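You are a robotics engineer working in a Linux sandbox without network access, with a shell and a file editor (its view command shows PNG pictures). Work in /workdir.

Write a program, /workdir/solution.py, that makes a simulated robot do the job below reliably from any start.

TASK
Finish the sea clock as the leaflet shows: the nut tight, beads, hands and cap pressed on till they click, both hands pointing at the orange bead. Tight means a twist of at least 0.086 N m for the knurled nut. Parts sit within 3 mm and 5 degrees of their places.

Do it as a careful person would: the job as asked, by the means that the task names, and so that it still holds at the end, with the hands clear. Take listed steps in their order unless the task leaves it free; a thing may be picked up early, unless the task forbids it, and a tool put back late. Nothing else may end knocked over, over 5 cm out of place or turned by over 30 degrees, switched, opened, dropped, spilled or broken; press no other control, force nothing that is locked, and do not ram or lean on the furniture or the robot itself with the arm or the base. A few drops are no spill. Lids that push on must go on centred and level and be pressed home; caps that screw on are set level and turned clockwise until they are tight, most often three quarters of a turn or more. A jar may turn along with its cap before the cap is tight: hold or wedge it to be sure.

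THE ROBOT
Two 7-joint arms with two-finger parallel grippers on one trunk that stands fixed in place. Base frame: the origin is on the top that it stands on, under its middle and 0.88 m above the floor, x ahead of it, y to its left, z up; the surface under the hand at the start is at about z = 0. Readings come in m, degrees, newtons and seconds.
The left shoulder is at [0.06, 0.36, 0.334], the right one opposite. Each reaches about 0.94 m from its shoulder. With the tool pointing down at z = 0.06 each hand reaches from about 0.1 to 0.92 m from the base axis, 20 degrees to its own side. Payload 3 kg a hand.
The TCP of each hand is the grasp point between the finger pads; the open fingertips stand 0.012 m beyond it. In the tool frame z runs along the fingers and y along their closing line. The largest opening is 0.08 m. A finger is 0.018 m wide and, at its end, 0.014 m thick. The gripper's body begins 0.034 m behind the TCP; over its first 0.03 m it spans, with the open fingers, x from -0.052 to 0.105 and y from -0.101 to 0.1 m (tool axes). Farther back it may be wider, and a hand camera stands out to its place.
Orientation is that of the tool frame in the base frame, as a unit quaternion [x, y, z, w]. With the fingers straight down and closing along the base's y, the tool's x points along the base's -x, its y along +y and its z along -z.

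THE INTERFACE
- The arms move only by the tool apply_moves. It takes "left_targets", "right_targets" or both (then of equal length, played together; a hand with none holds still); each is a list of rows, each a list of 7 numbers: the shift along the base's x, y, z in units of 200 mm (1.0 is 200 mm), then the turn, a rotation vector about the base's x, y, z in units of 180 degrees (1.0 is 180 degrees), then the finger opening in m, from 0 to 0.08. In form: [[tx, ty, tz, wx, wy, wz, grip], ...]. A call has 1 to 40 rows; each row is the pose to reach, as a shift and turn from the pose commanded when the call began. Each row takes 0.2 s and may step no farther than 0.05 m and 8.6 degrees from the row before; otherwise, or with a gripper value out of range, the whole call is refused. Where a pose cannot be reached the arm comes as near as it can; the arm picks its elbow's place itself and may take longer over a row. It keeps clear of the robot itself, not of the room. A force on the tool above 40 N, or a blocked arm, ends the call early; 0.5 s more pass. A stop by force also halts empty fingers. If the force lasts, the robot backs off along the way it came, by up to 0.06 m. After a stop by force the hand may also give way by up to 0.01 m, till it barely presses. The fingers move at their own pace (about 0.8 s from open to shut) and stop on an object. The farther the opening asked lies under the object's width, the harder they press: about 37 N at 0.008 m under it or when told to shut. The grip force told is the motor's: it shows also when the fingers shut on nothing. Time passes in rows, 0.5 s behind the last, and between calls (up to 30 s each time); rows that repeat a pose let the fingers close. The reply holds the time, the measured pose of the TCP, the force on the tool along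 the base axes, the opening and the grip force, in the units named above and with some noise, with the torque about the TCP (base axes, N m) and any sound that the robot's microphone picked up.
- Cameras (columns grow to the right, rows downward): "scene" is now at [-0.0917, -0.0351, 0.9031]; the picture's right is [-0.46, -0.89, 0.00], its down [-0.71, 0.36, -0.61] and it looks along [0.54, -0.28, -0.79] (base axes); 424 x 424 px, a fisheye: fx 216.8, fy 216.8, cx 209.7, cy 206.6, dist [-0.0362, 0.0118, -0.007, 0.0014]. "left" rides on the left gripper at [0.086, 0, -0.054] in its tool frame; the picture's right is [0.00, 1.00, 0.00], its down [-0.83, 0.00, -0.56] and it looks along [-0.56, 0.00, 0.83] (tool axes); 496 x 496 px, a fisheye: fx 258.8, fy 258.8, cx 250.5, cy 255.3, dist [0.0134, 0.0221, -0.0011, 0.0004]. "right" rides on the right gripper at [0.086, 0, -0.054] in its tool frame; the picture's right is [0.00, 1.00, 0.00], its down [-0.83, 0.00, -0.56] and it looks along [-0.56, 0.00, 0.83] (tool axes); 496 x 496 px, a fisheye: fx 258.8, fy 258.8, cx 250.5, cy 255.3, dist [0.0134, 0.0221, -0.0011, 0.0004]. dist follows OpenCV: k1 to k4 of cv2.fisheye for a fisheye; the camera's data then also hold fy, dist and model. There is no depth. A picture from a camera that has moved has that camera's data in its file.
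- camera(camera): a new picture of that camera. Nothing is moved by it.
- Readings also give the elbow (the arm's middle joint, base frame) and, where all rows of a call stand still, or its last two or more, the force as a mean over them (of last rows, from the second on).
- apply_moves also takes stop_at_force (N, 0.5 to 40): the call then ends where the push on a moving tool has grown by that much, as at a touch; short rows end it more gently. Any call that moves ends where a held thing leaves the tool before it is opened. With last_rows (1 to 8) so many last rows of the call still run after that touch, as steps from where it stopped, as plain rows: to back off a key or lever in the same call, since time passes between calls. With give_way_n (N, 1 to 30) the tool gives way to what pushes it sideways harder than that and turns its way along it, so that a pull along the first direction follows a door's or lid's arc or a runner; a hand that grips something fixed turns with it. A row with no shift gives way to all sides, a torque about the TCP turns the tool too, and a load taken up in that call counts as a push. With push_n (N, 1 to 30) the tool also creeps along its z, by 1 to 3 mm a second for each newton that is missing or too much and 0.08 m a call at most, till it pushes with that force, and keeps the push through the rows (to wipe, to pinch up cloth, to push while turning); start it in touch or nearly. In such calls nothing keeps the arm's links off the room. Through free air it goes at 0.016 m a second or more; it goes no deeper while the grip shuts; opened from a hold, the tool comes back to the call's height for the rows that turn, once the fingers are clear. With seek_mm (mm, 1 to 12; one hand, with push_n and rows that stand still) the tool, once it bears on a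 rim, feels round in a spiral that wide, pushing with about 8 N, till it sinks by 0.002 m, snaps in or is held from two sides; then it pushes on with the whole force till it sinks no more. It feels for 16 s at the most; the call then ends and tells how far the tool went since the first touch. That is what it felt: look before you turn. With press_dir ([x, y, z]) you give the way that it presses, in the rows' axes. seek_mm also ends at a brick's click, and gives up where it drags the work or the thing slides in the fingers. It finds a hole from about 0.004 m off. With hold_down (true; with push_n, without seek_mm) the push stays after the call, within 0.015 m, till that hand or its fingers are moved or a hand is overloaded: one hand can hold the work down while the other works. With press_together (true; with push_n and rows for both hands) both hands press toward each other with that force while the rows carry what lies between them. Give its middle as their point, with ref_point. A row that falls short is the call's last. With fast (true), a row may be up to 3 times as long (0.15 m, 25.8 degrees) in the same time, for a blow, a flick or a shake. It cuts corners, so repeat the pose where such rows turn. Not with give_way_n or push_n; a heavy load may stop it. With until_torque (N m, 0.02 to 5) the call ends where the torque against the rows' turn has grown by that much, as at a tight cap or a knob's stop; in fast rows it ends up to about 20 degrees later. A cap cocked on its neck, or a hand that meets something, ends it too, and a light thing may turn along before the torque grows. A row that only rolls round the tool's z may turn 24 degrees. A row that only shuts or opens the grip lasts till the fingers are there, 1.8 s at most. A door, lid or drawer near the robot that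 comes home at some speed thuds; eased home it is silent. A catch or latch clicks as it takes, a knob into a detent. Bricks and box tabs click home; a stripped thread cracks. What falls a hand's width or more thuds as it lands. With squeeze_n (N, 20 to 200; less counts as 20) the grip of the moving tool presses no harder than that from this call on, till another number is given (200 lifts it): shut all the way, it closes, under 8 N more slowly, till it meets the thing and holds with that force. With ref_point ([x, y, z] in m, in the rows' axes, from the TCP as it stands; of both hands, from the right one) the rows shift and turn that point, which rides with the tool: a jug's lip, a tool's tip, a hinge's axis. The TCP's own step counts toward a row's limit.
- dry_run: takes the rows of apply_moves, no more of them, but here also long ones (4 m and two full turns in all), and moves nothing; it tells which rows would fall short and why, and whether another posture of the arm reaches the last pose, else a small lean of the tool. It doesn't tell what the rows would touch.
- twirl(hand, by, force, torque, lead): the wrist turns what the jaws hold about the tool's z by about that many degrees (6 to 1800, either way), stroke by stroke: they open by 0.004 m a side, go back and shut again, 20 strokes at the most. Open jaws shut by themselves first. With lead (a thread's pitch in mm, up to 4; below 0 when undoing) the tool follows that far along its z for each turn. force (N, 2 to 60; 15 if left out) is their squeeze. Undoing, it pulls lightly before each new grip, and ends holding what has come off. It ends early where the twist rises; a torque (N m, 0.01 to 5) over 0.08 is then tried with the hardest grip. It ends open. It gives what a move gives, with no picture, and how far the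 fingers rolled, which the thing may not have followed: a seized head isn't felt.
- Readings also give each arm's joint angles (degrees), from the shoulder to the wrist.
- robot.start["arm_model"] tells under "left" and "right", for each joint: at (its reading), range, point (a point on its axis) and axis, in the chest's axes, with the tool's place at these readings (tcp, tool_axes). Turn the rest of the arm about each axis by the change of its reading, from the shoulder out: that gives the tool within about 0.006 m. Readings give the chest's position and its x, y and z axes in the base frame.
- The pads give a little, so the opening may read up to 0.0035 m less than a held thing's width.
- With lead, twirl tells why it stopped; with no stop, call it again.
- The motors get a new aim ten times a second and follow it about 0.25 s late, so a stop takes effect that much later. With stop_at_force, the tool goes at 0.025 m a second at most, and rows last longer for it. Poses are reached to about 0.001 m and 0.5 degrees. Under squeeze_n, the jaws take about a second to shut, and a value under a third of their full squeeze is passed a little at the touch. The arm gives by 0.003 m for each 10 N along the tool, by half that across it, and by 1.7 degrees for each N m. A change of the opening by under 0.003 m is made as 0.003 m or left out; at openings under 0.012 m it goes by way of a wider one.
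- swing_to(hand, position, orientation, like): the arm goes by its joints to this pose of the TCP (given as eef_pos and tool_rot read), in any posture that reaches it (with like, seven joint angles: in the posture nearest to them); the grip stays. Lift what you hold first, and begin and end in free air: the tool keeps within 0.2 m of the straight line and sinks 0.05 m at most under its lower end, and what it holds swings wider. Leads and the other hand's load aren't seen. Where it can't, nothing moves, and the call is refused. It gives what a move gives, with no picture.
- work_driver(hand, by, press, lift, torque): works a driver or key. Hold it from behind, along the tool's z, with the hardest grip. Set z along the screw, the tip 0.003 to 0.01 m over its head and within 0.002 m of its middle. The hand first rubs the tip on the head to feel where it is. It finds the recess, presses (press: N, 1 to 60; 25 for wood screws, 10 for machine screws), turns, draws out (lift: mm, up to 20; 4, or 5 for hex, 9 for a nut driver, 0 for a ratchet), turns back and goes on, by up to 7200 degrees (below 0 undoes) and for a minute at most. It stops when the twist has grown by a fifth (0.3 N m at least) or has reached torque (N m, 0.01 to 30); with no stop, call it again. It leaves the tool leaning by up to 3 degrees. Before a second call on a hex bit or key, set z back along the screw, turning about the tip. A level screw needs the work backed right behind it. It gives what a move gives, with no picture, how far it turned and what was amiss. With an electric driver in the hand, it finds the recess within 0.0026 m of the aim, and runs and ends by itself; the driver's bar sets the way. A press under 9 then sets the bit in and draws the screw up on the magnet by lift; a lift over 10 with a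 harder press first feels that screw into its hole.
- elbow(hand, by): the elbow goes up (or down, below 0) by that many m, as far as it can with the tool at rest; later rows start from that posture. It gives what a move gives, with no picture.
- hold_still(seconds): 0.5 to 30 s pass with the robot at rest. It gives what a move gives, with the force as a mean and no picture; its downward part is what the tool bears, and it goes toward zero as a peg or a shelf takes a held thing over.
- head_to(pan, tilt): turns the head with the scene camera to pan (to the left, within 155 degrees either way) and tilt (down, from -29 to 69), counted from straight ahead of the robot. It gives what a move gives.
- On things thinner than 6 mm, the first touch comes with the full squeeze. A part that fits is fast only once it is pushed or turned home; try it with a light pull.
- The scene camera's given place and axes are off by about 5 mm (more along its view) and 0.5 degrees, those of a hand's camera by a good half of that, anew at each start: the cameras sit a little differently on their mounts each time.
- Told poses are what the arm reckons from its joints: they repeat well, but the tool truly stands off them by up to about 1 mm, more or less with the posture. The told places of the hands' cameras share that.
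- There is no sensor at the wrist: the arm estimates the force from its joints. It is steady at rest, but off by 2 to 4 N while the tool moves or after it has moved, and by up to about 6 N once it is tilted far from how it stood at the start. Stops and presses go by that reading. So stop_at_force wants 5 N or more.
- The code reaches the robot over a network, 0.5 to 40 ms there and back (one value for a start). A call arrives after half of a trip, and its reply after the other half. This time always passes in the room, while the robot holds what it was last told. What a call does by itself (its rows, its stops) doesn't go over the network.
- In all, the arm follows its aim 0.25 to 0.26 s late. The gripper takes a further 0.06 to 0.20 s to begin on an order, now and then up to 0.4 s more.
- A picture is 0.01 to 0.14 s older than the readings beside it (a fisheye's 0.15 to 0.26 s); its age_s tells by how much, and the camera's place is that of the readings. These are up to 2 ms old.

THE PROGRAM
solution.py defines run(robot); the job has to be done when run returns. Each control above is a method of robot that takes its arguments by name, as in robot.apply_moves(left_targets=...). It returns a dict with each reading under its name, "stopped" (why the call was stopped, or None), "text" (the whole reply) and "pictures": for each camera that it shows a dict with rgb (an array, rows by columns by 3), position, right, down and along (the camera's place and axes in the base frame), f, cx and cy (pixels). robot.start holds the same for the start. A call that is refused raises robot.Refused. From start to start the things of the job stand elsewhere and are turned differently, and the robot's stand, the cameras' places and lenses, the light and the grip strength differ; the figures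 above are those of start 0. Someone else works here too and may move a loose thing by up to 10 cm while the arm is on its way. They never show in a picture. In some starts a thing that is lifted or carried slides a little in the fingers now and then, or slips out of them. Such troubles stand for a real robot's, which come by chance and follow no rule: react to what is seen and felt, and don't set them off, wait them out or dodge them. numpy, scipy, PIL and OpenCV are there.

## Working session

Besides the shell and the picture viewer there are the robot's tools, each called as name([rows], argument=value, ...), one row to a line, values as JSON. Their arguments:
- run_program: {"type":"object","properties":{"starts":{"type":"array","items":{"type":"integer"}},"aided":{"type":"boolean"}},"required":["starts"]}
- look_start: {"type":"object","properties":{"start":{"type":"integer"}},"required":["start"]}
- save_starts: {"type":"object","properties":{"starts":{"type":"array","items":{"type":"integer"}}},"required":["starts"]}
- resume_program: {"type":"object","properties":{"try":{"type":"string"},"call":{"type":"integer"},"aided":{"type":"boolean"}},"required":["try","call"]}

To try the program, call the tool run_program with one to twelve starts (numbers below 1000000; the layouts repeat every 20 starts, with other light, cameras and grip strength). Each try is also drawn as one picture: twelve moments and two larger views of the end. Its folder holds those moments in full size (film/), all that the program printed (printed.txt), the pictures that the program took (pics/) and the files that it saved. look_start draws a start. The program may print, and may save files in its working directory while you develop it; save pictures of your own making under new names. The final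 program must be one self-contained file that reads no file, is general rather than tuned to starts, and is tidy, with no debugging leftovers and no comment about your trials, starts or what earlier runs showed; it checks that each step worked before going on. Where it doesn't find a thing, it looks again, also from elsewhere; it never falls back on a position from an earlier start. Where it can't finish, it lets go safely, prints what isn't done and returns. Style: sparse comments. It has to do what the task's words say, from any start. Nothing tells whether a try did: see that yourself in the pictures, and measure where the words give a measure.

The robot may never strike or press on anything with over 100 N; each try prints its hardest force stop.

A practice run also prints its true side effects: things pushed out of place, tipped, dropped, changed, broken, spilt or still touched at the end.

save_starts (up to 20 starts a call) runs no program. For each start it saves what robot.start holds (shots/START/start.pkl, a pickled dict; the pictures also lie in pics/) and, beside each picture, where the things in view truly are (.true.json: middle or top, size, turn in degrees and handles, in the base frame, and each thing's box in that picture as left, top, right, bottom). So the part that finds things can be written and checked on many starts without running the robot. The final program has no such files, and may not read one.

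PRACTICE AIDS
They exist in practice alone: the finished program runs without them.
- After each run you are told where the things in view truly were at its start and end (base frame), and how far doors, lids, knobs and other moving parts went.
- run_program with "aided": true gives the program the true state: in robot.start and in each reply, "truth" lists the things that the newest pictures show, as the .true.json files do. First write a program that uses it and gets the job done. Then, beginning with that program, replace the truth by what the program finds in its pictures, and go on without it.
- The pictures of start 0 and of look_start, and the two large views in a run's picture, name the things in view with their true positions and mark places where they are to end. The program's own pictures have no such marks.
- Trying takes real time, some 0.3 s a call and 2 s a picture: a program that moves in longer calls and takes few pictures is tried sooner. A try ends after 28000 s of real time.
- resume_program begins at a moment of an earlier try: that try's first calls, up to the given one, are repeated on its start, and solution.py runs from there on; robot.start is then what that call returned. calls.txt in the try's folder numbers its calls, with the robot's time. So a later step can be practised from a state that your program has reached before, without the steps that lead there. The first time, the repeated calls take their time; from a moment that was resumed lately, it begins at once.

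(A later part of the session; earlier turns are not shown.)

```bash
cd /workdir && cat src/e_room.py src/g_scene.py
```

```text
BOARD_Z, BOARD_HALF = 0.009, np.array([0.1, 0.29])
BASES = np.array([[0.06, 0.36, 0.0], [0.06, -0.36, 0.0]])

# Room left to the things round the board, in its axes.
# Boxes: x from, x to, y from, y to, height, rise along x. Posts: x, y, radius, height.
BENCH_BOXES = np.array([
    [0.105, 1.0, -0.30, 0.19, 0.01, 1.45],
    [-0.13, 1.0, 0.37, 1.0, 0.028, 0.0],
    [0.02, 1.0, 0.41, 1.0, 0.4, 0.0],
    [0.035, 1.0, -1.0, -0.295, 0.105, 0.0],
    [-0.005, 1.0, -1.0, -0.35, 0.05, 0.0],
    [0.21, 1.0, -1.0, 1.0, 1.0, 0.0],
    [-0.28, 1.0, 0.59, 1.0, 1.0, 0.0],
])
BENCH_POSTS = (
    (0.168, 0.24, 0.06, 0.025), (0.168, 0.24, 0.055, 0.05), (0.168, 0.24, 0.051, 0.071), (0.168, 0.24, 0.035, 0.1),
    (0.114, 0.405, 0.025, 0.055),
)


def warmth(rgb):
    return (rgb[..., 0] - rgb[..., 2]) / (rgb[..., 0] + rgb[..., 2] + 20)


class Board:
    def __init__(self, centre, yaw):
        self.centre, self.yaw, self.axes = at_height(centre, 0), yaw, turn(UP, yaw)

    def local(self, points):
        return (points - self.centre) @ self.axes

    def at(self, x, y, z=BOARD_Z):
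        return self.centre + self.axes @ [x, y, z]

    def inset(self, points):
        """How far inside the board's edge the points lie."""
        return (BOARD_HALF - np.abs(self.local(points)[..., :2])).min(-1)

    def way_in(self, points, spare):
        """The least shift after which none of the points lies farther than spare beyond the board's edge."""
        flat, half = self.local(points)[:, :2], BOARD_HALF + spare
        return self.axes[:, :2] @ (np.maximum(-half - flat.min(0), 0) - np.maximum(flat.max(0) - half, 0))


def fit_board(views, guesses, gap):
    """Fits the board's outline to the edge between wood and cloth, from the best of the guesses."""
    warm = [blur(warmth(view.rgb), 0.8) for view in views]
    along = np.linspace(-0.96, 0.96, 60)
    rim = np.concatenate([np.c_[np.full(60, s), along, np.zeros(60)] for s in (-1, 1)]
                         + [np.c_[along[::2], np.full(30, s), np.zeros(30)] for s in (-1, 1)])
    outward = np.trunc(rim)
    rim = rim * np.r_[BOARD_HALF, 0] + BOARD_Z * UP

    def contrast(board, gap):
        points = board.centre + np.array([rim - gap * outward, rim + gap * outward]) @ board.axes.T
        steps = np.array([np.subtract(*view.sample(points, image)) for view, image in zip(views, warm)])
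        return np.clip(steps, 0, 0.25)[seen].mean()

    seen = np.array([view.shows(guesses[len(guesses) // 2].at(0, 0, 0) + rim) for view in views])
    board = max(guesses, key=lambda board: contrast(board, gap))
    while gap > 0.0009:
        steps = np.stack(np.mgrid[-2:3, -2:3, -1:2], -1).reshape(-1, 3) * [gap / 3, gap / 3, gap * 100]
        board = max((Board(board.centre + step, board.yaw + step[2]) for step in steps), key=lambda b: contrast(b, gap))
        gap /= 2
    return board if contrast(board, 0.005) > 0.06 else None


def block(x, y, z, step):
    """Points that fill a box."""
    spans = [np.linspace(a, b, int(np.ceil(abs(b - a) / step)) + 1) for a, b in (x, y, z)]
    return np.stack(np.meshgrid(*spans), -1).reshape(-1, 3)


FINGER = np.concatenate([
    block((-0.009, 0.009), (0, 0.014), (0.012, -0.004), 0.005),
    block((-0.012, 0.012), (0.012, 0.027), (-0.018, -0.032), 0.012),
])
BODY = np.concatenate([
    block((-0.019, 0.019), (-0.103, 0.103), (-0.034, -0.034), 0.011),
    block((-0.029, 0.029), (-0.103, 0.103), (-0.1, -0.06), 0.03),
    block((-0.053, -0.03), (-0.017, 0.017), (-0.081, -0.044), 0.012),
    block((-0.04, 0.04), (-0.088, -0.05), (-0.15, -0.112), 0.04),
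    [[x, y, z] for y in (-0.013, 0, 0.013)
     for x, z in ((0.091, -0.049), (0.108, -0.072), (0.074, -0.061), (0.091, -0.084), (0.06, -0.075), (0.04, -0.082))],
    [r * heading(a) + [0, 0, z] for a in range(0, 360, 30) for r, z in ((0.047, -0.11), (0.062, -0.18), (0.062, -0.26))],
])


def fingers(opening):
    one = FINGER + [0, opening / 2, 0]
    return np.concatenate([one, one * [1, -1, 1]])


class Room:
    """What a hand has to keep clear of; posts are upright cylinders (x, y, radius, top)."""

    def __init__(self, board, posts):
        self.board = board
        self.posts = np.array(posts + [[*board.at(x, y)[:2], radius, top] for x, y, radius, top in BENCH_POSTS])
        slab = [[-BOARD_HALF[0], BOARD_HALF[0], -BOARD_HALF[1], BOARD_HALF[1], BOARD_Z, 0], [-9, 9, -9, 9, 0, 0]]
        self.boxes = np.concatenate([BENCH_BOXES, slab])

    def distances(self, points):
        x, y, z = self.board.local(points).T[:, :, None]
        x0, x1, y0, y1, top, rise = self.boxes.T
        aside = np.maximum(np.maximum(x0 - x, x - x1), np.maximum(y0 - y, y - y1))
        boxes = np.maximum(aside, (z - top - rise * (x - x0)) / np.hypot(1, rise))
        aside = np.linalg.norm(points[:, None, :2] - self.posts[:, :2], axis=-1) - self.posts[:, 2]
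        return np.minimum(boxes.min(1), np.maximum(aside, z - self.posts[:, 3]).min(1))

    def gaps(self, p, R, opening):
        """The least distances of the fingers and of the rest of the hand from anything."""
        return [self.distances(p + points @ R.T).min() for points in (fingers(opening), BODY)]


class Seat(namedtuple('Seat', 'kind hour rise')):
    """Where a part belongs: on the pin at an hour or else on the spindle, that far over the face."""

    def foot(self, clock):
        return clock.centre if self.hour is None else clock.at(self.hour, PIN_RADIUS)

    def centre(self, clock):
        return self.foot(clock) + (self.rise + self.kind.height / 2) * UP

    @property
    def top(self):
        return SPINDLE_TOP if self.hour is None else PIN_TOP

    def __str__(self):
        return self.kind.name + ('' if self.hour is None else f" at {self.hour} o'clock")


SEATS = (Seat(WASHER, None, 0.0), Seat(NUT, None, 0.003), Seat(ORANGE, 12, 0.0), Seat(WHITE, 3, 0.0),
         Seat(WHITE, 6, 0.0), Seat(WHITE, 9, 0.0), Seat(SHORT, None, 0.012), Seat(LONG, None, 0.0222),
         Seat(CAP, None, 0.032))
PEG_Z, PIN_TOP, SPINDLE_TOP = 0.017, 0.007, 0.038
FAINT, CLEAR = 0.3, 0.48


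def peaks(image, floor):
    """The cells of the local maxima, the highest first."""
    cells = np.argwhere((image == ndimage.maximum_filter(image, 15)) & (image > floor))
    return sorted(map(tuple, cells), key=lambda cell: -image[cell])


class Scene:
    """What is known of the board, the clock and the parts."""

    def __init__(self, board, clock):
        self.board, self.clock, self.to_do = board, clock, list(SEATS)
        self.parts, self.mirages, self.peg = [], [], None

    def ground(self, points):
        on_face = np.linalg.norm((points - self.clock.centre)[..., :2], axis=-1) < FACE_RADIUS
        return np.where(on_face, FACE_Z, BOARD_Z * (self.board.inset(points) > 0))

    def grounds(self, kind, p):
        """The heights on which a part near p may lie."""
        near = self.ground(p + np.array([0.005 * heading(a) for a in range(0, 360, 45)]))
        if kind is WASHER and (self.peg is None or flat_distance(p, self.peg) < 0.006):
            near = np.r_[near, PEG_Z]
        return np.unique(near)

    def wood(self, views):
        """The tones in which the views show the board round the clock."""
        points = self.board.centre + grid(BOARD_Z * UP, 0.09, 0.28, 0.01).reshape(-1, 3) @ self.board.axes.T
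        points = points[np.abs(np.linalg.norm(points - self.clock.centre, axis=1) - 0.17) < 0.05]
        seen = np.vstack([tones(view.sample(points))[view.shows(points)] for view in views])
        return np.median(seen, axis=0) if len(seen) > 50 else WOOD

    def fixtures(self):
        clock, face = self.clock, self.clock.centre[2]
        posts = [[*base[:2], radius, top] for base in BASES for radius, top in ((0.102, 0.175), (0.092, 0.42))]
        posts += [[0, 0, 0.05, 1], [0, 0, 0.075, 0.03]]
        posts += [[*clock.centre[:2], FACE_RADIUS + 0.002, face], [*clock.at(12, 0.089)[:2], 0.009, 0.022]]
        posts += [[*clock.centre[:2], 0.012, face + 0.012], [*clock.centre[:2], 0.008, face + 0.045]]
        for seat in SEATS:
            if seat.hour:
                radius, top = (0.003, PIN_TOP) if seat in self.to_do else (0.008, 0.013)
                posts += [[*seat.foot(clock)[:2], radius, face + top]]
            elif seat.kind.blade and seat not in self.to_do:
                posts += Part(seat.kind, 1, seat.centre(clock), UP, heading(clock.noon)).posts()[1:]
        return posts

    def room(self, but=None):
        """All that is in a hand's way, but for the small things at one place."""
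        posts = self.fixtures() + [post for part in self.parts if part.score > CLEAR for post in part.posts()]
        posts += [] if self.peg is None else [[*self.peg[:2], 0.006, PEG_Z + 0.006]]
        return Room(self.board, [p for p in posts if but is None or p[2] > 0.02 or flat_distance(p, but) > 0.004])

    def pass_over(self, part):
        """Puts a part last among its kind, or forgets it if it is doubtful."""
        if part.score > CLEAR:
            part.score = CLEAR + 0.001
        else:
            self.parts.remove(part)
            self.mirages.append(part.centre)

    def measure(self, colour, views, guess, reach, rough=False):
        """The loose part of that colour that best explains the views."""
        found = []
        for kind in dict.fromkeys(seat.kind for seat in self.to_do if seat.kind.colour == colour):
            if kind.blade and rough:
                guess = fit_part(kind, views, guess, [self.ground(guess)], 0.6 * kind.blade, UP[None])[1]
            grounds = self.grounds(kind, guess)
            level = list(grounds) == [BOARD_Z]
            axes = UP[None] if kind.blade else STEADY if level or rough else ANY_WAY
            score, centre, axis = fit_part(kind, views, guess, grounds, reach, axes)
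            blade = None
            if kind.blade:
                slopes = [0] if level or len(views) == 1 else range(-10, 51, 10)
                fit, blade = fit_blade(kind, views, centre - BLADE_DROP * UP, slopes)
                score, axis = (score + min(fit, 1)) / 2, unit(UP - blade * blade[2])
            found.append(Part(kind, score, centre, -axis if axis[2] < 0 and not kind.domed else axis, blade))
        return max(found, key=lambda part: part.score)

    def standing_out(self, views, points):
        """How far the views disagree about the cloth at each point, as they do where something stands on it."""
        near, layers, maps = np.ones((3, 3)), [], [np.full(points.shape[:2], np.inf)]
        for view in views:
            sight = (view.eye - points) / (view.eye - points)[..., 2:]
            seen = view.shows(points) & (np.linalg.norm(sight, axis=-1) < 1.55)
            for z in (0.001, BOARD_Z, FACE_Z):
                seen &= self.ground(points + z * sight) < z
            seen = ndimage.binary_erosion(seen, iterations=3)
            light = blur(np.log(view.sample(points).mean(-1) + 8), 0.9)
            light -= blur(light * seen, 5) / (blur(seen, 5) + 1e-6)
            layers.append((light, cv2.erode(light, near), cv2.dilate(light, near), seen, view.eye))
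        for (a, a_low, a_high, a_seen, a_eye), (b, b_low, b_high, b_seen, b_eye) in combinations(layers, 2):
            both = a_seen & b_seen
            if np.linalg.norm(a_eye - b_eye) > 0.05 and both.any():
                apart = np.clip(np.max([a - b_high, b_low - a, b - a_high, a_low - b], axis=0), 0, 0.1)
                cover = blur(both, 4)
                maps.append(np.where(cover > 0.6, 20 * blur(apart * both, 4) / (cover + 1e-6), np.inf))
        maps = np.sort(maps, axis=0)
        quartile = np.maximum(np.isfinite(maps).sum(0, keepdims=True) - 1, 0) // 4
        return np.nan_to_num(np.take_along_axis(maps, quartile, 0)[0], posinf=0)

    def scan(self, views):
        """Lists what may be loose parts, the likeliest first."""
        self.board = fit_board(views, [self.board], 0.004) or self.board
        cloth = self.board.centre + grid([-0.025, 0, 0], 0.225, 0.4, 0.001) @ self.board.axes.T
        points = cloth + (self.ground(cloth) + 0.008)[..., None] * UP
        weights = np.array([view.shows(points) * unit(view.eye - points)[..., 2] ** 8 for view in views], np.float32)
        shares = weights / (weights.sum(0) + 1e-9)
        colours = dict.fromkeys(seat.kind.colour for seat in self.to_do)
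        fixed = Room(self.board, self.fixtures())

        def spots(image, floor):
            return [cell for cell in peaks(image, floor) if fixed.distances(points[cell][None])[0] > 0.003]

        def against_board(view):
            behind = view.eye + (points - view.eye) * (view.eye[2] - BOARD_Z) / (view.eye - points)[..., 2:]
            return self.board.inset(behind) > 0.001

        found = []
        for colour in colours:
            image = sum(share * view.sample(points, view.alike(colour)) * (colour != 'pale' or against_board(view))
                        for view, share in zip(views, shares))
            for i, j in spots(blur(image, 4) - blur(image, 12), 0.15)[:8]:
                nearest = [views[k] for k in np.argsort(-weights[:, i, j])[:3] if weights[k, i, j] > 0]
                if nearest:
                    found.append(self.measure(colour, nearest, points[i, j], 0.004, rough=True))
        found = [part for part in found if part.score > FAINT and fixed.distances(part.centre[None])[0] > 0.001]
        if 'pale' in colours:
            odd = self.standing_out(views, cloth)
            odd = odd - ndimage.grey_opening(odd, 25) / 2
            cells = [cell for cell in spots(odd, 0.25) if all(flat_distance(points[cell], p) > 0.008 for p in self.mirages)]
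            found += [Part(WHITE, FAINT * odd[cell] / 2, points[cell]) for cell in cells[:8]]
        self.parts = []
        for part in sorted(found, key=lambda part: -part.score - 0.2 * (part.blade is not None)):
            rivals = [other for other in self.parts if other.score > CLEAR or other.kind.colour == part.kind.colour]
            if all(flat_distance(part.centre, post) > post[2] + 0.005 for other in rivals for post in other.posts()):
                wanted = sum(seat.kind.colour == part.kind.colour for seat in self.to_do)
                if sum(other.kind.colour == part.kind.colour for other in self.parts) >= wanted:
                    part.score = min(part.score, CLEAR - 0.001)
                self.parts.append(part)
```

```bash
cd /workdir && cat src/n_plan.py src/p_eyes.py
```

```text
PITCHES = (0, 15, -15, 30, -23, 45, -29)
YAWS, ROLLS = range(-180, 180, 15), range(-180, 180, 5)
# A hand's hub is eight-sided: it keeps its direction in the fingers only when it is taken by its flats.
FLATS = (-157.5, -22.5, 22.5, 157.5)
FINGER_GAP, BODY_GAP = 0.0008, 0.004
Plan = namedtuple('Plan', 'arm grasp end')


def tip_depth(pitch):
    """How far the lowest corner of a finger lies under the TCP."""
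    return 0.012 * np.cos(np.radians(pitch)) + 0.009 * abs(np.sin(np.radians(pitch)))


def tip_shift(pitch):
    """The shift of a grasp that brings that corner over the part's middle."""
    return 0.012 * np.sin(np.radians(pitch)) - 0.009 * np.cos(np.radians(pitch)) * np.sign(pitch)


class Grasp:
    """A way to take a part from above; shift moves the fingers along their width."""

    def __init__(self, part, yaw, pitch, shift=0.0, floor=0.0):
        toe = min(0.0035 if part.upright and not pitch else 0.002, part.kind.height - 0.0045)
        z = max(part.ground + toe, floor + 0.0012) + tip_depth(pitch)
        sure = part.upright and part.score > CLEAR
        self.part, self.opening = part, round(float(np.hypot(2 * part.kind.radius, 0 if sure else part.kind.height)) + 0.008, 3)
        self.pose = Pose(at_height(part.centre, z) + shift * heading(yaw), yaw, pitch)

    def turned(self, yaw, pitch):
        return attitude(yaw, pitch) @ attitude(*self.pose[1:]).T

    def bringing(self, centre, yaw, pitch):
        """The hand's pose with the part's middle at centre."""
        return Pose(centre + self.turned(yaw, pitch) @ (self.pose.p - self.part.centre), yaw, pitch)

    def carried(self, arm):
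        """Where the part's middle is in that arm's hand."""
        return arm.aim + arm.aim_R @ attitude(*self.pose[1:]).T @ (self.part.centre - self.pose.p)

    def awkwardness(self, pitch):
        """Let go at that pitch, the part should drop onto its foot, or else lie on its side rather than tumble."""
        up = (self.turned(0, pitch) @ self.part.axis)[2]
        lean = np.degrees(np.arccos(np.clip(up if self.part.kind.domed or self.part.kind.blade else abs(up), -1, 1)))
        return lean / 20 if lean < 38 else 4 + abs(lean - 90) / 10


class Planner:
    """Chooses arms and poses; those that have failed are shunned."""

    def __init__(self, watch):
        self.watch, self.scene, self.shunned = watch, watch.scene, []

    def fits(self, arm, pose, room, opening):
        return (not any(arm is other and flat_distance(pose.p, bad.p) < 0.01 and abs(wrap(pose.yaw - bad.yaw)) < 20
                        and pose.pitch == bad.pitch for other, bad in self.shunned)
                and arm.can_be(pose, room, opening, FINGER_GAP, BODY_GAP))

    def grasps(self, part, pitches):
        """(cost, grasp) for each way to take the part that leaves room for the hand, the best first."""
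        room, found = self.scene.room(but=part.centre), []
        floors = [z for z in (0, BOARD_Z, FACE_Z) if part.ground - 0.0085 < z < max(part.centre[2], part.ground + 0.004)]
        lying = abs(part.axis[2]) < 0.98
        base = bearing(part.blade if part.blade is not None else part.axis if lying else heading(0))
        rolls, shifts = ROLLS if part.blade is None else FLATS, (0.0, 0.003, -0.003, 0.006, -0.006)
        for roll, pitch, shift, floor in product(rolls, pitches, shifts, floors):
            grasp = Grasp(part, base + roll, pitch, shift, floor)
            finger_gap, body_gap = room.gaps(grasp.pose.p, attitude(base + roll, pitch), grasp.opening)
            if finger_gap > FINGER_GAP and body_gap > BODY_GAP:
                skew = abs(wrap(roll, 180)) * lying
                cost = min(skew, 105 - skew) / 12 + abs(pitch) / 60 + (shift / 0.004) ** 2
                cost += max(floor - part.ground, 0) / 0.002
                found.append((cost - min(finger_gap, 0.003) / 0.002 - min(body_gap, 0.02) / 0.008, grasp))
        now = self.watch.arm.pose.yaw
        return sorted(found, key=lambda f: f[0] + abs(wrap(f[1].pose.yaw - now)) / 1000)

    def stances(self, seat, tips=False):
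        """The most upright pitch at which a seat can be worked, and the yaws open to each arm, the best first."""
        clock = self.scene.clock
        part, room = Part(seat.kind, 1, seat.centre(clock)), self.scene.room(but=seat.centre(clock))

        def cost(pose):
            R = attitude(*pose[1:])
            return flat_distance(pose.p + R @ EYE, clock.centre) - 8 * min(room.gaps(pose.p, R, 0.03)[1], 0.025)

        for pitch in PITCHES:
            grasps = [Grasp(part, yaw, pitch, tips * tip_shift(pitch), FACE_Z) for yaw in YAWS]
            grasps.sort(key=lambda grasp: cost(grasp.pose) + abs(grasp.pose.yaw) / 2e4)
            yaws = {arm: [g.pose.yaw for g in grasps if self.fits(arm, g.pose, room, g.opening)]
                    for arm in self.watch.by_turns()}
            if any(yaws.values()):
                return pitch, {arm: ways for arm, ways in yaws.items() if ways}
        raise Failed('no arm can get at its place')

    def to_seat(self, part, seat):
        """A plan that takes the part straight to its seat, or None."""
        pitch, yaws = self.stances(seat)
        centre, room = seat.centre(self.scene.clock), self.scene.room(but=part.centre)
        grasps = self.grasps(part, [pitch]) if part.upright and part.score > CLEAR else []
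        pointed = part.blade is not None
        if pointed:
            grasps = [(cost, grasp) for cost, grasp in grasps if heading(grasp.pose.yaw) @ part.blade < 0]
        for best in (1, 99):
            for arm in yaws:
                for cost, grasp in grasps:
                    if cost < grasps[0][0] + best and self.fits(arm, grasp.pose, room, grasp.opening):
                        for yaw in [grasp.pose.yaw + self.scene.clock.noon - bearing(part.blade)] if pointed else yaws[arm]:
                            end = grasp.bringing(centre, yaw, pitch)
                            if self.fits(arm, end._replace(p=end.p + 0.003 * UP), self.scene.room(but=centre), grasp.opening):
                                return Plan(arm, grasp, end)
        return None

    def free_spots(self, part, seat):
        """Places on the board from which the seat's arm could take the part, the roomiest first."""
        pitch, takers = self.stances(seat)
        board, posts = self.scene.board, self.scene.room(but=part.centre).posts
        spots = [board.at(x, y) for x in np.arange(-0.06, 0.061, 0.02) for y in np.arange(-0.25, 0.251, 0.02)]
        space = [(np.linalg.norm(posts[:, :2] - spot[:2], axis=1) - posts[:, 2]).min() for spot in spots]
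        order = np.argsort([abs(board.local(spot)[0]) / 8 + flat_distance(spot, seat.centre(self.scene.clock)) / 15
                            - min(gap, 0.06) for spot, gap in zip(spots, space)])

        def well_in_reach(spot, chain):
            spare = 0.015 * np.sign(flat_distance(spot, chain.shoulder) - 0.5) * unit(spot - chain.shoulder)
            return chain.inverse(at_height(spot, TRAVEL_Z) + spare, 0, pitch) is not None

        return [spots[k] for k in order if space[k] > 0.025 and any(well_in_reach(spots[k], arm.chain) for arm in takers)][:25]

    def can_raise(self, part, room):
        """Whether there is room to take a lying part with the hand leaning far enough to stand it up."""
        grasps = [Grasp(part, bearing(part.axis), 45), Grasp(part, bearing(-part.axis), -29)]
        return any(arm.can_be(g.pose, room, g.opening, FINGER_GAP, 0.012) for g in grasps for arm in self.watch.arms)

    def lay_down(self, arm, grasp, pitch, spots):
        """A pose in which the arm can set the part down at one of the spots, or None."""
        part, room = grasp.part, self.scene.room(but=grasp.part.centre)
        for spot, yaw in product(spots, (90, -90, 0, 45, -45, 135, -135, 180)):
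            Q = grasp.turned(yaw, pitch)
            laid = Part(part.kind, 1, spot + (part.kind.depth(Q @ part.axis) + 0.0005) * UP, Q @ part.axis,
                        None if part.blade is None else Q @ part.blade)
            end = grasp.bringing(laid.centre, yaw, pitch)
            end = end._replace(p=at_height(end.p, max(end.p[2], BOARD_Z + tip_depth(pitch) + 0.001)))
            blade = at_height(laid.centre, BOARD_Z + 0.004) + (laid.along_blade() - laid.centre) * [1, 1, 0]
            if (room.distances(blade) > 0.003).all() and room.gaps(end.p, attitude(yaw, pitch), 0.03)[1] > BODY_GAP:
                if self.fits(arm, end, room, grasp.opening) and (laid.axis[2] > 0.7 or self.can_raise(laid, room)):
                    return end
        return None

    def to_board(self, part, seat):
        """A plan that sets the part down on the board, as nearly upright as can be, or None."""
        spots, room = self.free_spots(part, seat), self.scene.room(but=part.centre)
        options = [(cost + grasp.awkwardness(pitch) + abs(pitch) / 60, grasp, pitch)
                   for cost, grasp in self.grasps(part, PITCHES) for pitch in PITCHES]
        able = {}
        for _, grasp, pitch in sorted(options, key=lambda option: option[0]):
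            for arm in self.watch.by_turns():
                if (arm, grasp) not in able:
                    able[arm, grasp] = self.fits(arm, grasp.pose, room, grasp.opening)
                if able[arm, grasp] and able.get((arm, pitch), True):
                    end = self.lay_down(arm, grasp, pitch, spots)
                    if end:
                        return Plan(arm, grasp, end)
                    able[arm, pitch] = False
        return None


class Watch:
    """Chooses the working arm and keeps the scene up to date with its camera."""

    def __init__(self, robot):
        self.arms = [Arm(robot, 'right'), Arm(robot, 'left')]
        self.arm, self.scene, self.surveys = self.arms[0], None, 0

    def begin(self):
        """Finds the clock and the board."""
        self.park(self.arms[1])
        clock, view = self.overlook()
        guesses = [Board(p, 0) for p in grid(clock.centre + [0.012, 0, 0], 0.11, 0.12, 0.012).reshape(-1, 3)]
        board = fit_board([view], guesses, 0.014)
        if board is None:
            raise Failed('the board was not found')
        self.scene = Scene(board, clock)
        self.calibrate()
        view.correct(self.arm.mount)
        self.scene.board = fit_board([view], [board], 0.008) or board
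        return self.scene

    def park(self, arm):
        """Lifts the hand over the stirrer and to its rest, with the elbow in line with the shoulder and so off the side wall."""
        in_line = arm.q + arm.q[0] * np.array([-1, 0, 1, 0, 0, 0, 0])
        for p, like in ((arm.aim + [-0.03, 0, 0.06], in_line), (arm.rest.p, None)):
            q = arm.chain.inverse(p, 0, 0, like)
            if q is None or not arm.swing(p, attitude(0), q):
                raise Failed(f'the {arm.hand} arm cannot make way')

    def overlook(self):
        """Looks for the clock from high up."""
        arm = self.arm
        for y in (0.0, 0.08, -0.08, 0.15, -0.15):
            for _ in range(2):
                p = np.array([0.3, y, 0.3])
                q = arm.chain.inverse(p, 0, 25)
                if q is None or not arm.swing(p, attitude(0, 25), q):
                    break
                view = arm.look()
                clock = spot_clock(view)
                if clock is None:
                    break
                y, before = np.clip(clock.centre[1], -0.15, 0.15), y
                if abs(y - before) < 0.1:
                    return clock, view
        raise Failed('the clock was not found')

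    def calibrate(self):
        """Finds how the camera sits on the hand, from the clock's dots as they show from all round."""
        arm, scene = self.arm, self.scene
        arm.open(0.08)
        shifts = sorted(grid(0 * UP, 0.1, 0.1, 0.02).reshape(-1, 3), key=np.linalg.norm)
        for _ in range(3):
            centre, out = scene.clock.centre, bearing(scene.clock.centre - arm.chain.shoulder)
            views = []
            for roll, pitch, side in ((-60, 0, 0), (-15, 30, 0), (-5, 0, 1), (5, 0, -1), (60, 30, 0), (100, 0, 0), (180, 0, 0)):
                yaw = out + arm.chain.sense * roll
                p = at_height(centre, TRAVEL_Z + pitch / 2000) + pitch / 1500 * heading(yaw) + 0.06 * side * heading(yaw + 90)
                views += filter(None, [arm.look_from([Pose(p + shift, yaw, pitch) for shift in shifts], scene.room())])
            fit = fit_mount(views, centre, arm.mount)
            if fit:
                scene.clock, arm.mount = fit
                arm.wood, arm.calibrated = scene.wood(views), True
                log('WOOD', np.round(arm.wood, 2))
                return
            self.search_clock()
        raise Failed('the clock does not show clearly')

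    def use(self, arm):
        if arm is not self.arm:
            if not self.arm.travel(self.arm.rest, self.scene.room()):
                raise Failed(f'the {self.arm.hand} arm cannot make way')
            self.arm = arm
        if not arm.calibrated:
            self.calibrate()

    def by_turns(self):
        return sorted(self.arms, key=lambda arm: arm is not self.arm)

    def survey(self, attempt=0):
        """Pictures the board from a zigzag of places, later also the cloth at its ends, and lists the parts."""
        self.surveys += 1
        if self.surveys > 16:
            raise Failed('a part stays out of sight')
        self.find_clock()
        board, room, views = self.scene.board, self.scene.room(), []
        spots = [(0.0 if (k + attempt) % 2 else 0.05, y) for k, y in enumerate(np.linspace(-0.26, 0.26, 11))]
        for arm in self.by_turns():
            for x, y in spots[::1 if self.arm.aim[1] < board.centre[1] else -1]:
                poses = [Pose(board.at(x + dx, y, 0.135), 0, pitch + more)
                         for pitch in [0 if x else 20] for more, dx in ((0, 0), (10, 0.01), (10, 0.03))]
                if any(arm.can_be(pose, room, 0.08, 0.014, 0.014) for pose in poses):
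                    self.use(arm)
                    arm.open(0.08)
                    views.append(arm.look_from(poses, room))
                    spots.remove((x, y))
        for y, x in product((-0.33, 0.33), (-0.15, -0.08, -0.01, 0.06)) if attempt else ():
            views.append(self.glance(board.at(x, y)))
        self.scene.scan([view for view in views if view])
        log('SCAN', *['\n      %s' % part for part in self.scene.parts[:14]])

    def glance(self, p, aside=(0.0, 0.0, 0.0)):
        """A close picture of p, if possible by an arm that can also work there, or None."""
        def handy(arm):
            out = bearing(p - arm.chain.shoulder)
            return all(arm.chain.inverse(at_height(p, z), out) is not None for z in (p[2], TRAVEL_Z))

        for arm in sorted(self.by_turns(), key=handy, reverse=True):
            room = self.scene.room()
            if any(arm.can_be(pose, room, 0.08, 0.014, 0.014) for pose in arm.lookouts(p, room.board, aside)):
                self.use(arm)
                arm.open(0.08)
                view = arm.look_at(p, self.scene.room(), aside)
                if view:
                    return view
        return None

    def inspect(self, guess, desperate):
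        """What lies at a guessed part's place, seen from close by, or None."""
        scene, colour, p = self.scene, guess.kind.colour, guess.centre
        views = [self.glance(p)]
        if views[0] is None:
            return None
        part = scene.measure(colour, views, p, 0.009, rough=guess.blade is not None)
        plain = part.upright and part.score > 0.6 and part.ground > 0.005 and scene.board.inset(part.centre) > 0.007
        if colour == 'pale' or not plain:
            p, inward = part.centre if part.score > CLEAR else p, bearing(scene.board.centre - p)
            views += filter(None, [self.arm.look_at(p, scene.room(), 0.075 * heading(inward + a)) for a in (-110, 0, 110)])
            part = scene.measure(colour, views, p, 0.007)
        log('INSPECT', guess.kind.name, np.round(guess.centre * 1000), '%.2f' % guess.score, '->', part)
        if part.score > CLEAR:
            return part
        if colour != 'pale':
            return part if desperate and part.score > FAINT else None
        odd = scene.standing_out(views, grid(at_height(part.centre, 0), 0.03, 0.03, 0.001))
        log('  odd', odd[26:35, 26:35].max(), np.median(odd))
        if part.score > FAINT + 0.05 or scene.board.inset(part.centre) < 0 and odd[26:35, 26:35].max() > 0.3 + np.median(odd):
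            return Part(WHITE, FAINT, at_height(part.centre, part.ground + WHITE.height / 2))
        return None

    def find(self, kind):
        """A loose part of that kind, or a pale thing on the cloth that may be one."""
        scene = self.scene
        for attempt in range(4):
            if attempt or not scene.parts:
                self.survey(attempt)
            guesses = [part for part in scene.parts if part.kind.colour == kind.colour]
            for guess in sorted(guesses, key=lambda part: (part.score < CLEAR, part.kind is not kind, -part.score)):
                part = self.inspect(guess, attempt > 1)
                scene.parts.remove(guess)
                if part:
                    scene.parts.append(part)
                    if part.kind is kind or part.score < CLEAR:
                        return part
                elif guess.score > 0.6 and not attempt:
                    break
                elif attempt < 2:
                    scene.mirages.append(guess.centre)
        scene.mirages = []
        raise Setback('it was not found')

    def track(self, view, reach=0.005, twist=5):
        """Fits the clock afresh to a view; tells whether it showed well enough for that."""
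        clock = self.scene.clock
        for reach, twist in ((reach, twist), (0.002, 1.5)):
            dots = find_dots(view, clock, reach, twist)
            if len(dots) < 4:
                log('TRACK few dots', len(dots))
                return False
            clock, _, misses = fit_clock([(view, dots)], clock)
        log('TRACK', np.round(clock.centre * 1000, 2), round(clock.noon, 2), np.round(misses, 1))
        if (misses < 0.8).sum() < 4:
            return False
        self.scene.clock = clock
        return True

    def search_clock(self):
        high = [Pose(np.array([0.3, np.clip(self.scene.clock.centre[1], -y, y), 0.3]), 0, 25) for y in (0.15, 0)]
        view = self.arm.look_from(high, self.scene.room())
        self.scene.clock = view and spot_clock(view) or self.scene.clock

    def find_clock(self):
        """Looks at the clock from above, and from high up if it is no longer in its place."""
        for aside in (0 * UP, 0.04 * heading(0), 0.04 * heading(120), 0.04 * heading(240)):
            view = self.arm.look_at(self.scene.clock.centre, self.scene.room(), aside)
            if view and self.track(view, 0.012, 12):
                return
            self.search_clock()
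        raise Failed('the clock was lost from sight')
```

```bash
cd /workdir && cat src/a_head.py src/m_arm.py && cat dev/wheremap.py && cat dev/main.py && cat final.sh build.sh
```

```text
"""Finishes the sea clock: washer, nut, four hour beads, both hands and the cap."""
import time
from collections import namedtuple
from functools import cache
from itertools import combinations, pairwise, permutations, product

import cv2
import numpy as np
from scipy import ndimage
from scipy.optimize import least_squares
from scipy.spatial.transform import Rotation

UP = np.array([0.0, 0.0, 1.0])
DOWN = np.diag([-1.0, 1.0, -1.0])
Pose = namedtuple('Pose', 'p yaw pitch', defaults=(0.0, 0.0))


class Failed(Exception):
    """A step cannot be finished."""


class Setback(Exception):
    """An attempt went wrong and may be repeated."""


def turn(axis, degrees):
    return cv2.Rodrigues(np.asarray(axis, float) * np.radians(degrees))[0]


def rotvec(R):
    return Rotation.from_matrix(R).as_rotvec(degrees=True)


def attitude(yaw, pitch=0.0):
    """Fingers down; at yaw 0 the camera is on the robot's side, and pitch raises it."""
    return turn(UP, yaw) @ turn([0, 1, 0], pitch) @ DOWN


def unit(v):
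    return v / np.linalg.norm(v, axis=-1, keepdims=True)


def ramp(x, start, end):
    return np.clip((x - start) / (end - start), 0, 1)


def heading(degrees):
    return np.array([np.cos(np.radians(degrees)), np.sin(np.radians(degrees)), 0.0])


def bearing(v):
    return float(np.degrees(np.arctan2(v[1], v[0])))


def wrap(degrees, period=360.0):
    return (degrees + period / 2) % period - period / 2


def at_height(p, z):
    return np.array([p[0], p[1], z])


def flat_distance(a, b):
    return float(np.hypot(a[0] - b[0], a[1] - b[1]))


TRAVEL_Z = 0.115
GIVE = 0.0003  # m for each newton along the tool; half of that across it
EYE = np.array([0.086, 0.0, -0.054])


class Arm:
    """One arm with its gripper and camera."""

    def __init__(self, robot, hand):
        self.robot, self.hand, self.chain = robot, hand, Chain(robot.start, hand)
        self.mount, self.wood, self.calibrated = np.zeros(7), WOOD, False
        self.holding = self.clicked = False
        self.read(robot.start)
        self.aim, self.aim_R, self.grip, self.unloaded = self.pos, self.R, min(self.width, 0.08), self.force
        self.trail, self.rest = [], Pose(at_height(self.chain.shoulder + [0.24, 0, 0], 0.62))

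    @property
    def pose(self):
        return Pose(self.aim, bearing(self.aim_R[:, 1]) - 90, np.degrees(np.arcsin(self.aim_R[2, 0])))

    def read(self, reply):
        self.pos, self.q, self.force = (np.array(reply[f'{self.hand}_{key}']) for key in ('eef_pos', 'joint angles', 'force'))
        self.R = Rotation.from_quat(reply[f'{self.hand}_tool_rot']).as_matrix()
        self.width = reply[f'{self.hand}_grip_width']
        self.listen(reply)

    def listen(self, reply):
        self.clicked |= any(line.startswith('heard') and 'snap' in line for line in reply.get('text', '').splitlines())

    def arrive(self, reply, p, R):
        self.read(reply)
        self.aim, self.aim_R = (self.pos, self.R) if reply['stopped'] else (p, R)
        if any(word in (reply['stopped'] or '') for word in ('limit', 'blocked')):
            print(f'The {self.hand} arm was stopped near {self.pos.round(3)}: {reply["stopped"]}')
        if self.holding and (self.width < 0.008 or 'left the tool' in (reply['stopped'] or '')):
            self.holding = False
            raise Setback('it slipped out of the fingers')
        return reply['stopped']

    def swing(self, p, R, q):
        """Goes by the joints to a pose near the angles q; where that is declined, by rows along the same path."""
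        try:
            reply = self.robot.swing_to(hand=self.hand, position=p.tolist(), like=q.tolist(),
                                        orientation=Rotation.from_matrix(R).as_quat().tolist())
        except self.robot.Refused:
            path = [self.chain.forward(x)[:2] for x in np.linspace(self.q, q, 33)[1:-1]] + [(p, R)]
            rows = [[*(a - self.aim) / 0.2, *rotvec(A @ self.aim_R.T) / 180, self.grip] for a, A in path]
            if not self.can_follow(rows):
                return False
            reply = self.robot.apply_moves(**{f'{self.hand}_targets': rows})
        return not self.arrive(reply, p, R)

    def rows(self, p, roll=0.0, step=0.02, rate=20.0):
        n = int(max(1, np.ceil(np.linalg.norm(p - self.aim) / step), np.ceil(abs(roll) / rate)))
        whole = np.r_[(p - self.aim) / 0.2, 0, 0, roll / 180]
        return [(whole * k / n).tolist() + [self.grip] for k in range(1, n + 1)]

    def move(self, p, roll=0.0, step=0.02, rate=20.0, hold=0, **options):
        """Goes straight to p, rolling about the upright; tells why it stopped, if it did."""
        rows = self.rows(p, roll, step, rate)
        reply = self.robot.apply_moves(**{f'{self.hand}_targets': rows + rows[-1:] * hold}, **options)
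        return self.arrive(reply, p, turn(UP, roll) @ self.aim_R)

    def touch(self, p, force=6, step=0.002):
        """Goes slowly from free air to p; tells whether it met something on the way."""
        self.unloaded = self.force
        return self.move(p, step=step, stop_at_force=force)

    def push(self, **options):
        self.move(self.aim, hold=2, push_n=8, press_dir=[0, 0, -1], **options)
        self.aim = self.pos - 8 * GIVE * UP

    def press(self, force, lowest):
        """Presses down until it clicks or bears the force, yielding sideways; gives the height there, or None at lowest."""
        for _ in range(26):
            firm = self.clicked or self.force[2] > force
            if firm or self.pos[2] < lowest:
                break
            sideways = at_height(self.force - self.unloaded, 0)
            self.move(self.aim - 0.001 * UP + GIVE / 2 * sideways * ramp(np.linalg.norm(sideways), 1, 2))
        reached = self.pos[2]
        self.move(self.pos + (0.0005 + max(self.force[2], 0) / 15000) * UP)
        return reached if firm else None

    def twirl(self, by, torque):
        self.holding = False
        reply = self.robot.twirl(hand=self.hand, by=by, torque=torque, force=15, lead=1.0)
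        self.read(reply)
        self.aim, self.aim_R, self.grip = self.pos, self.R, self.width
        return reply

    def lift(self, z, **options):
        return self.move(at_height(self.aim, z), **options)

    def can_follow(self, rows):
        return 'every row is in reach' in self.robot.dry_run(**{f'{self.hand}_targets': rows})['text']

    def open(self, width):
        changed, self.grip, self.holding = width != self.grip, width, False
        if changed:
            self.move(self.aim)

    def shut(self, squeeze):
        self.grip = 0.0
        self.move(self.aim, squeeze_n=squeeze)
        self.holding = self.width > 0.008
        return self.holding

    def look(self):
        time.sleep(0.3)
        reply = self.robot.camera(camera=self.hand)
        self.listen(reply)
        hidden = self.pos + fingers(self.width) @ self.R.T
        return View(reply['pictures'][self.hand], self.mount, [hidden] if self.holding else np.split(hidden, 2), self.wood)

    def link_gap(self, q, room):
        _, _, points, axes = self.chain.forward(q)
        elbow, wrist = (points[k] + np.outer([-0.06, 0, 0.06], axes[k]) for k in (3, 5))
        return room.distances(np.vstack([elbow, wrist, (elbow + wrist)[1] / 2])).min() - 0.055

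    def gap(self, q, room):
        return min(*room.gaps(*self.chain.forward(q)[:2], self.width), self.link_gap(q, room))

    def route(self, pose, room):
        """Joint angles that lead to the pose clear of the room, by two stops at most, or None."""
        stops = [self.q, self.chain.inverse(*pose)]
        if stops[1] is None:
            return None

        @cache
        def clear(i, j):
            a, b = stops[i], stops[j]
            least = min(0.012, self.gap(a, room) - 0.002, self.gap(b, room) - 0.002)
            floors = np.linspace(least, max(least, 0), 2 + int(np.abs(b - a).max() / 6))
            return all(self.gap(q, room) > floor for q, floor in zip(np.linspace(a, b, len(floors)), floors))

        def length(path):
            return sum(np.linalg.norm((stops[i] - stops[j]) * [2, 2, 2, 2, 1, 1, 0.5]) + 20 for i, j in pairwise((0, *path, 1)))

        if clear(0, 1):
            return stops[1:]
        places = [room.board.at(0.02, y, 0.16) for y in (-0.2, 0, 0.2)] + [np.array([0.3, y, 0.33]) for y in (-0.15, 0, 0.15)]
        ways = [Pose(p, yaw) for p in places for yaw in (self.pose.yaw, pose.yaw, 0)]
        ways += [way._replace(p=way.p + 0.05 * UP) for way in (pose, self.pose)]
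        postures = self.trail + [self.chain.inverse(*way) for way in ways]
        stops += [q for q in postures if q is not None and self.gap(q, room) > 0.012]
        for path in sorted((path for n in (1, 2) for path in permutations(range(2, len(stops)), n)), key=length):
            if clear(path[-1], 1) and clear(0, path[0]) and clear(path[0], path[-1]):
                return [stops[k] for k in (*path, 1)]
        return None

    def travel(self, pose, room):
        """Rises clear of the work and swings to the pose; tells whether it got there."""
        if self.aim[2] < TRAVEL_Z - 0.001:
            self.lift(TRAVEL_Z, step=0.012)
        stops = self.route(pose, room)
        for goal in stops or []:
            self.trail = self.trail[-2:] + [self.q]
            legs = max(np.linalg.norm(self.chain.forward(goal)[0] - self.pos) / 0.3, np.abs(goal - self.q).max() / 130)
            for q in np.linspace(self.q, goal, 2 + int(legs))[1:]:
                last = np.allclose(q, stops[-1])
                if not self.swing(*((pose.p, attitude(*pose[1:])) if last else self.chain.forward(q)[:2]), q):
                    return False
        return bool(stops)

    def can_be(self, pose, room, opening, finger_gap, body_gap):
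        """Whether the hand fits at the pose and can come down to it from the height of travel."""
        if any(np.array(room.gaps(pose.p, attitude(*pose[1:]), opening)) < [finger_gap, body_gap]):
            return False
        postures = (self.chain.inverse(at_height(pose.p, z), *pose[1:]) for z in {pose.p[2], max(pose.p[2], TRAVEL_Z)})
        return all(q is not None and self.link_gap(q, room) > body_gap - 0.004 for q in postures)

    def look_from(self, poses, room):
        """A picture from the first of the poses that can be reached, or None."""
        for pose in poses:
            if self.can_be(pose, room, self.width, 0.014, 0.014) and self.travel(pose, room):
                return self.look()
        return None

    def lookouts(self, p, board, aside):
        """Poses that show p, those with the camera straight above p + aside first."""
        now, choices = self.pose.yaw, []
        inward = at_height(board.at(0, np.clip(board.local(p)[1], -0.18, 0.18)) - p - aside, 0)
        inward /= np.linalg.norm(inward) + 0.01
        for pull, yaw, pitch in product((0.0, 0.02, 0.04, 0.07, 0.1), range(0, 360, 15), (0, 20)):
            R = attitude(yaw, pitch)
            tcp = at_height(p + aside + pull * inward - R @ EYE, TRAVEL_Z)
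            x, y, z = (p - tcp) @ R - EYE
            if -0.85 < x / z < 0.15 and abs(y / z) < 0.8:
                choices.append((pull + abs(wrap(yaw - now)) / 2e4 + pitch / 4e3, Pose(tcp, yaw, pitch)))
        return [pose for _, pose in sorted(choices, key=lambda choice: choice[0])]

    def look_at(self, p, room, aside=(0.0, 0.0, 0.0)):
        return self.look_from(self.lookouts(p, room.board, aside), room)
import sys; sys.path.insert(0,'/workdir/dev')
import lib
from plantest import *
s=int(sys.argv[1]); side=sys.argv[2]
if len(sys.argv)>3:
    lib.BENCH_BOXES=np.array([
    [0.105, 1.0, -0.30, 0.19, 0.01, 1.45],
    [-0.008, 1.0, 0.387, 1.0, 0.028, 0.0],
    [-0.115, 1.0, 0.425, 1.0, 0.028, 0.0],
    [0.02, 1.0, 0.41, 1.0, 0.4, 0.0],
    [0.035, 1.0, -1.0, -0.295, 0.105, 0.0],
    [0.005, 1.0, -1.0, -0.36, 0.05, 0.0],
    [0.21, 1.0, -1.0, 1.0, 1.0, 0.0],
    [-0.28, 1.0, 0.59, 1.0, 1.0, 0.0]])
W,sc=setup(s); P=Planner(W); sc.parts=[]; B=sc.board
xs=np.arange(0.19,-0.21,-0.02); ys={'l':np.arange(0.43,0.16,-0.02),'r':np.arange(-0.23,-0.42,-0.02),'m':np.arange(0.15,-0.22,-0.04)}[side]
print('      '+' '.join('%3d'%round(y*100) for y in ys))
for x in xs:
    row='%5.2f '%x
    for y in ys:
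        p=B.at(x,y,0); g=float(sc.ground(p))
        if B.inset(p)>0.03: row+='  b '; continue
        part=Part(ORANGE,1,at_height(p,g+0.0079),heading(40)); room=sc.room()
        if Room(B,sc.fixtures()).distances(at_height(p,g+0.008)[None])[0]<=0.003: row+='  # '; continue
        look=any(arm.can_be(pose,room,0.08,0.014,0.014) for arm in W.arms for pose in arm.lookouts(part.centre,B,(0,0,0))[::3])
        G=P.grasps(part,PITCHES); ok=None
        for c,gr in G[::max(1,len(G)//150)]:
            if any(P.fits(a,gr.pose,room,gr.opening) for a in W.arms): ok=gr; break
        row+=('%3s'%('X' if ok is None else '.' if ok.pose.pitch==0 else ok.pose.pitch))+(' ' if look else '?')
    print(row,flush=True)
_run, _Job, JOBS = run, Job, []
def Job(robot):
    JOBS.append(_Job(robot)); return JOBS[0]
def run(robot):
    try:
        _run(Spy(robot))
    finally:
        finish(JOBS[0]); log('END', time.process_time(), time.time() - T0)
#!/bin/bash
cd /workdir; cat src/[a-y]_*.py | grep -v '^ *log(' > solution.py; python -c "import solution"
#!/bin/bash
cd /workdir; cat src/[a-y]_*.py dev/spy.py dev/${1:-main}.py > solution.py; python -c "import solution"
```

```bash
cd /workdir && ls -d runs/* 2>/dev/null | tail -5; ls; cat dev/ed.py; cat dev/show.sh; cat dev/spy.py; cat dev/plantest.py
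```

```text
runs/062_start412
runs/062_start414
runs/062_start415
runs/062_start417
runs/062_start418
build.sh
dev
final.sh
log.txt
pics
runs
shots
solution.py
src
start0
def sub(p, old, new):
    s=open(p).read()
    assert s.count(old)>=1, (p, old)
    open(p,'w').write(s.replace(old,new))
def between(p, a, b, new):
    s=open(p).read(); i=s.index(a); j=s.index(b,i) if b else len(s)
    open(p,'w').write(s[:i]+new+s[j:])
#!/bin/bash
# usage: show.sh RUN [FROM_REGEX [N [all]]]
f=$(ls -d runs/$1*/ | head -1)log.txt
if [ -n "$4" ]; then X='^zzz'; else X=' swing \| camera '; fi
awk "/${2:-.}/{f=1} f" $f | grep -v '^left_\|^right_\|^chest\|^head\|^t: \|^fingers rolled\|^strokes\|^stopped: ' | grep -v "$X" | sed "s/np.float64//g; s/'stop_at_force'/saf/; s/'squeeze_n'/sq/; s/, 'press_dir': \[0, 0, -1\]//; s/   #/#/; s/ apply / /; s/ pitch / p/; s/ yaw / y/; s/, /,/g" | cut -c1-210 | head -${3:-100}


import pickle
LOG, TAG, T0 = [], [''], time.time()
LOGFILE = open('log.txt', 'w')
def log(*a): print(*a, file=LOGFILE); LOGFILE.flush()
class Spy:
    """Logs every call; development only."""
    def __init__(s, robot):
        s.robot, s.start, s.Refused, s.n, s.state = robot, robot.start, robot.Refused, 0, robot.start
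        s.truth = robot.start.get('truth')
    def __getattr__(s, name):
        def call(**kw):
            hand = kw.get('hand') or kw.get('camera') or ('left' if 'left_targets' in kw else 'right')
            try: r = getattr(s.robot, name)(**kw)
            except s.Refused as e:
                s.n += 1; log('   #%d' % s.n, name, hand[0], 'REFUSED', e, np.round(kw.get('position', []), 3)); raise
            s.n += 1
            if r.get('truth'): s.truth = r['truth']
            if name == 'camera':
                v = dict(r['pictures'][hand]); v.update(hand=hand, tag=TAG[0], truth=r.get('truth'), n=s.n); v['rgb'] = np.asarray(v['rgb'], np.uint8)
                v['state'] = {k: x for k, x in s.state.items() if k not in ('pictures', 'truth', 'arm_model')}
                LOG.append(v); log('   #%d' % s.n, 'camera', hand[0], len(LOG) - 1, TAG[0])
            elif name == 'dry_run':
                if 'every row' not in r['text']: log('   #%d' % s.n, 'dry', r['text'][:200].replace('\n', ' | '))
            else:
                s.state = r
                keep = [l[:110] for l in r['text'].split('\n') if not l.startswith(('left_', 'right_', 'chest', 'head', 'left j', 'right j', 't:'))]
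                R = Rotation.from_quat(r[hand + '_tool_rot']).as_matrix()
                opts = {k: v for k, v in kw.items() if k not in ('hand', 'position', 'orientation', 'like', 'left_targets', 'right_targets')}
                log('   #%d' % s.n, name[:5], hand[0], 't%.0f/%.0f' % (r['t'], time.time() - T0), np.round(np.array(r[hand + '_eef_pos']) * 1000, 1).tolist(), 'yaw %.1f pitch %.1f' % (bearing(R[:, 1]) - 90, np.degrees(np.arcsin(R[2, 0]))),
                      'F', r[hand + '_force'], 'Tz', r[hand + '_ft_torque'][2], 'w %.1f' % (1000 * r[hand + '_grip_width']), opts or '', keep or '')
            return r
        return call
def things(r, name=None):
    t = r['things'] if isinstance(r, dict) else r
    return [x for x in t if name is None or x['name'] == name]
def dump(): pickle.dump(LOG, open('views.pkl', 'wb'))
def finish(job):
    W = job.watch; META = {a.hand: a.mount for a in W.arms}
    if W.scene: META.update(board=(W.scene.board.centre, W.scene.board.yaw), clock_right=(W.scene.clock.centre, W.scene.clock.noon))
    LOG.append(dict(tag='meta', **META)); dump()
Part.__str__ = lambda p: '%s %.2f %s T%d%s%s' % (p.kind.name, p.score, np.round(p.centre * 1000, 1).tolist(), np.degrees(np.arccos(np.clip(p.axis[2], -1, 1))), '' if p.upright else ' az %d' % bearing(p.axis), '' if p.blade is None else ' pt %.1f' % bearing(p.blade))
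import sys; sys.path.insert(0,'/workdir/dev')
from lib import *
class Dummy:
    def __init__(s,start): s.start=start
def setup(s):
    import json
    start=pickle.load(open(f'/workdir/shots/{s}/start.pkl','rb')); T=start_truth(s)
    allt={t['name']:t for cam in ('scene','left','right') for t in json.load(open(f'/workdir/shots/{s}/pics/000_{cam}.true.json'))['things']}
    c=allt['clock face']; w=[t for t in T if t['name']=='washer'][0]
    yaw=w['yaw']+90; board=Board(np.array(w['centre'])-turn(UP,yaw)@[0.069,0.135,0],yaw)
    W=Watch(Dummy(start)); W.scene=sc=Scene(board,Clock(at_height(c['centre'],FACE_Z),c['yaw']+90))
    for t in T:
        k=KIND[t['name']]; p=hub(t); g=PEG_Z if k is WASHER else float(sc.ground(p))
        if g==0 and p[2]>0.012: g=BOARD_Z
        sc.parts.append(Part(k,1,at_height(p,g+k.height/2),UP,heading(t['yaw']+90) if k.blade else None))
    return W,sc
if __name__=='__main__':
  for s in map(int,sys.argv[1:]) if sys.argv[1:] else range(20):
    W,sc=setup(s); P=Planner(W); out=[]; t0=time.time()
    for seat in SEATS:
        c=[p for p in sc.parts if p.kind is seat.kind]
        if not c: out.append('(no %s)'%seat.kind.name); sc.to_do.pop(0); continue
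        part=c[0]; o=seat.kind.name[:2]+':'; sc.parts.remove(part)
        try:
            for k in range(4):
                sc.parts.append(part); plan=P.to_seat(part,seat); direct=plan is not None
                plan=plan or P.to_board(part,seat); sc.parts.remove(part)
                if not plan: raise Failed('no plan')
                W.arm=plan.arm; g=plan.grasp
                o+='%s%d%s'%(plan.arm.hand[0],g.pose.pitch,'' if direct else '/%d>'%plan.end.pitch)
                if direct: break
                Q=g.turned(*plan.end[1:]); cc=plan.end.p+Q@(part.centre-g.pose.p)
                part=Part(part.kind,1,at_height(cc,BOARD_Z+part.kind.height/2),UP,None if part.blade is None else unit(at_height(Q@part.blade,0)))
            else: o+='LOOP'
        except Failed as e:
            o+='FAIL(%s %s)'%(str(e)[:14],np.round(sc.board.local(part.centre)*1000).astype(int).tolist()); sc.parts=[p for p in sc.parts if p is not part]
        out.append(o); sc.to_do.pop(0)
    print(s,np.round(sc.board.centre[:2]*1000),round(sc.board.yaw),' '.join(out),'%.0fs'%(time.time()-t0),flush=True)
```

```bash
cd /workdir && grep -n 'SETBACK\|PICK\|=====\|SEAT\|NEAR\|INSPECT\|SCAN' runs/062_start401/log.txt 2>/dev/null | cut -c1-200 | head -50; ls runs/062_start401; cat runs/062_start401/printed.txt | head -30
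```

```text
calls.txt
film
film.png
pics
printed.txt
solution.py
washer: it slipped out of the fingers
washer: it slipped out of the fingers
washer: it was not found
washer: it was not found
Stopped: a part stays out of sight
Not done: washer, nut, orange bead at 12 o'clock, white bead at 3 o'clock, white bead at 6 o'clock, white bead at 9 o'clock, short hand, long hand, cap
```

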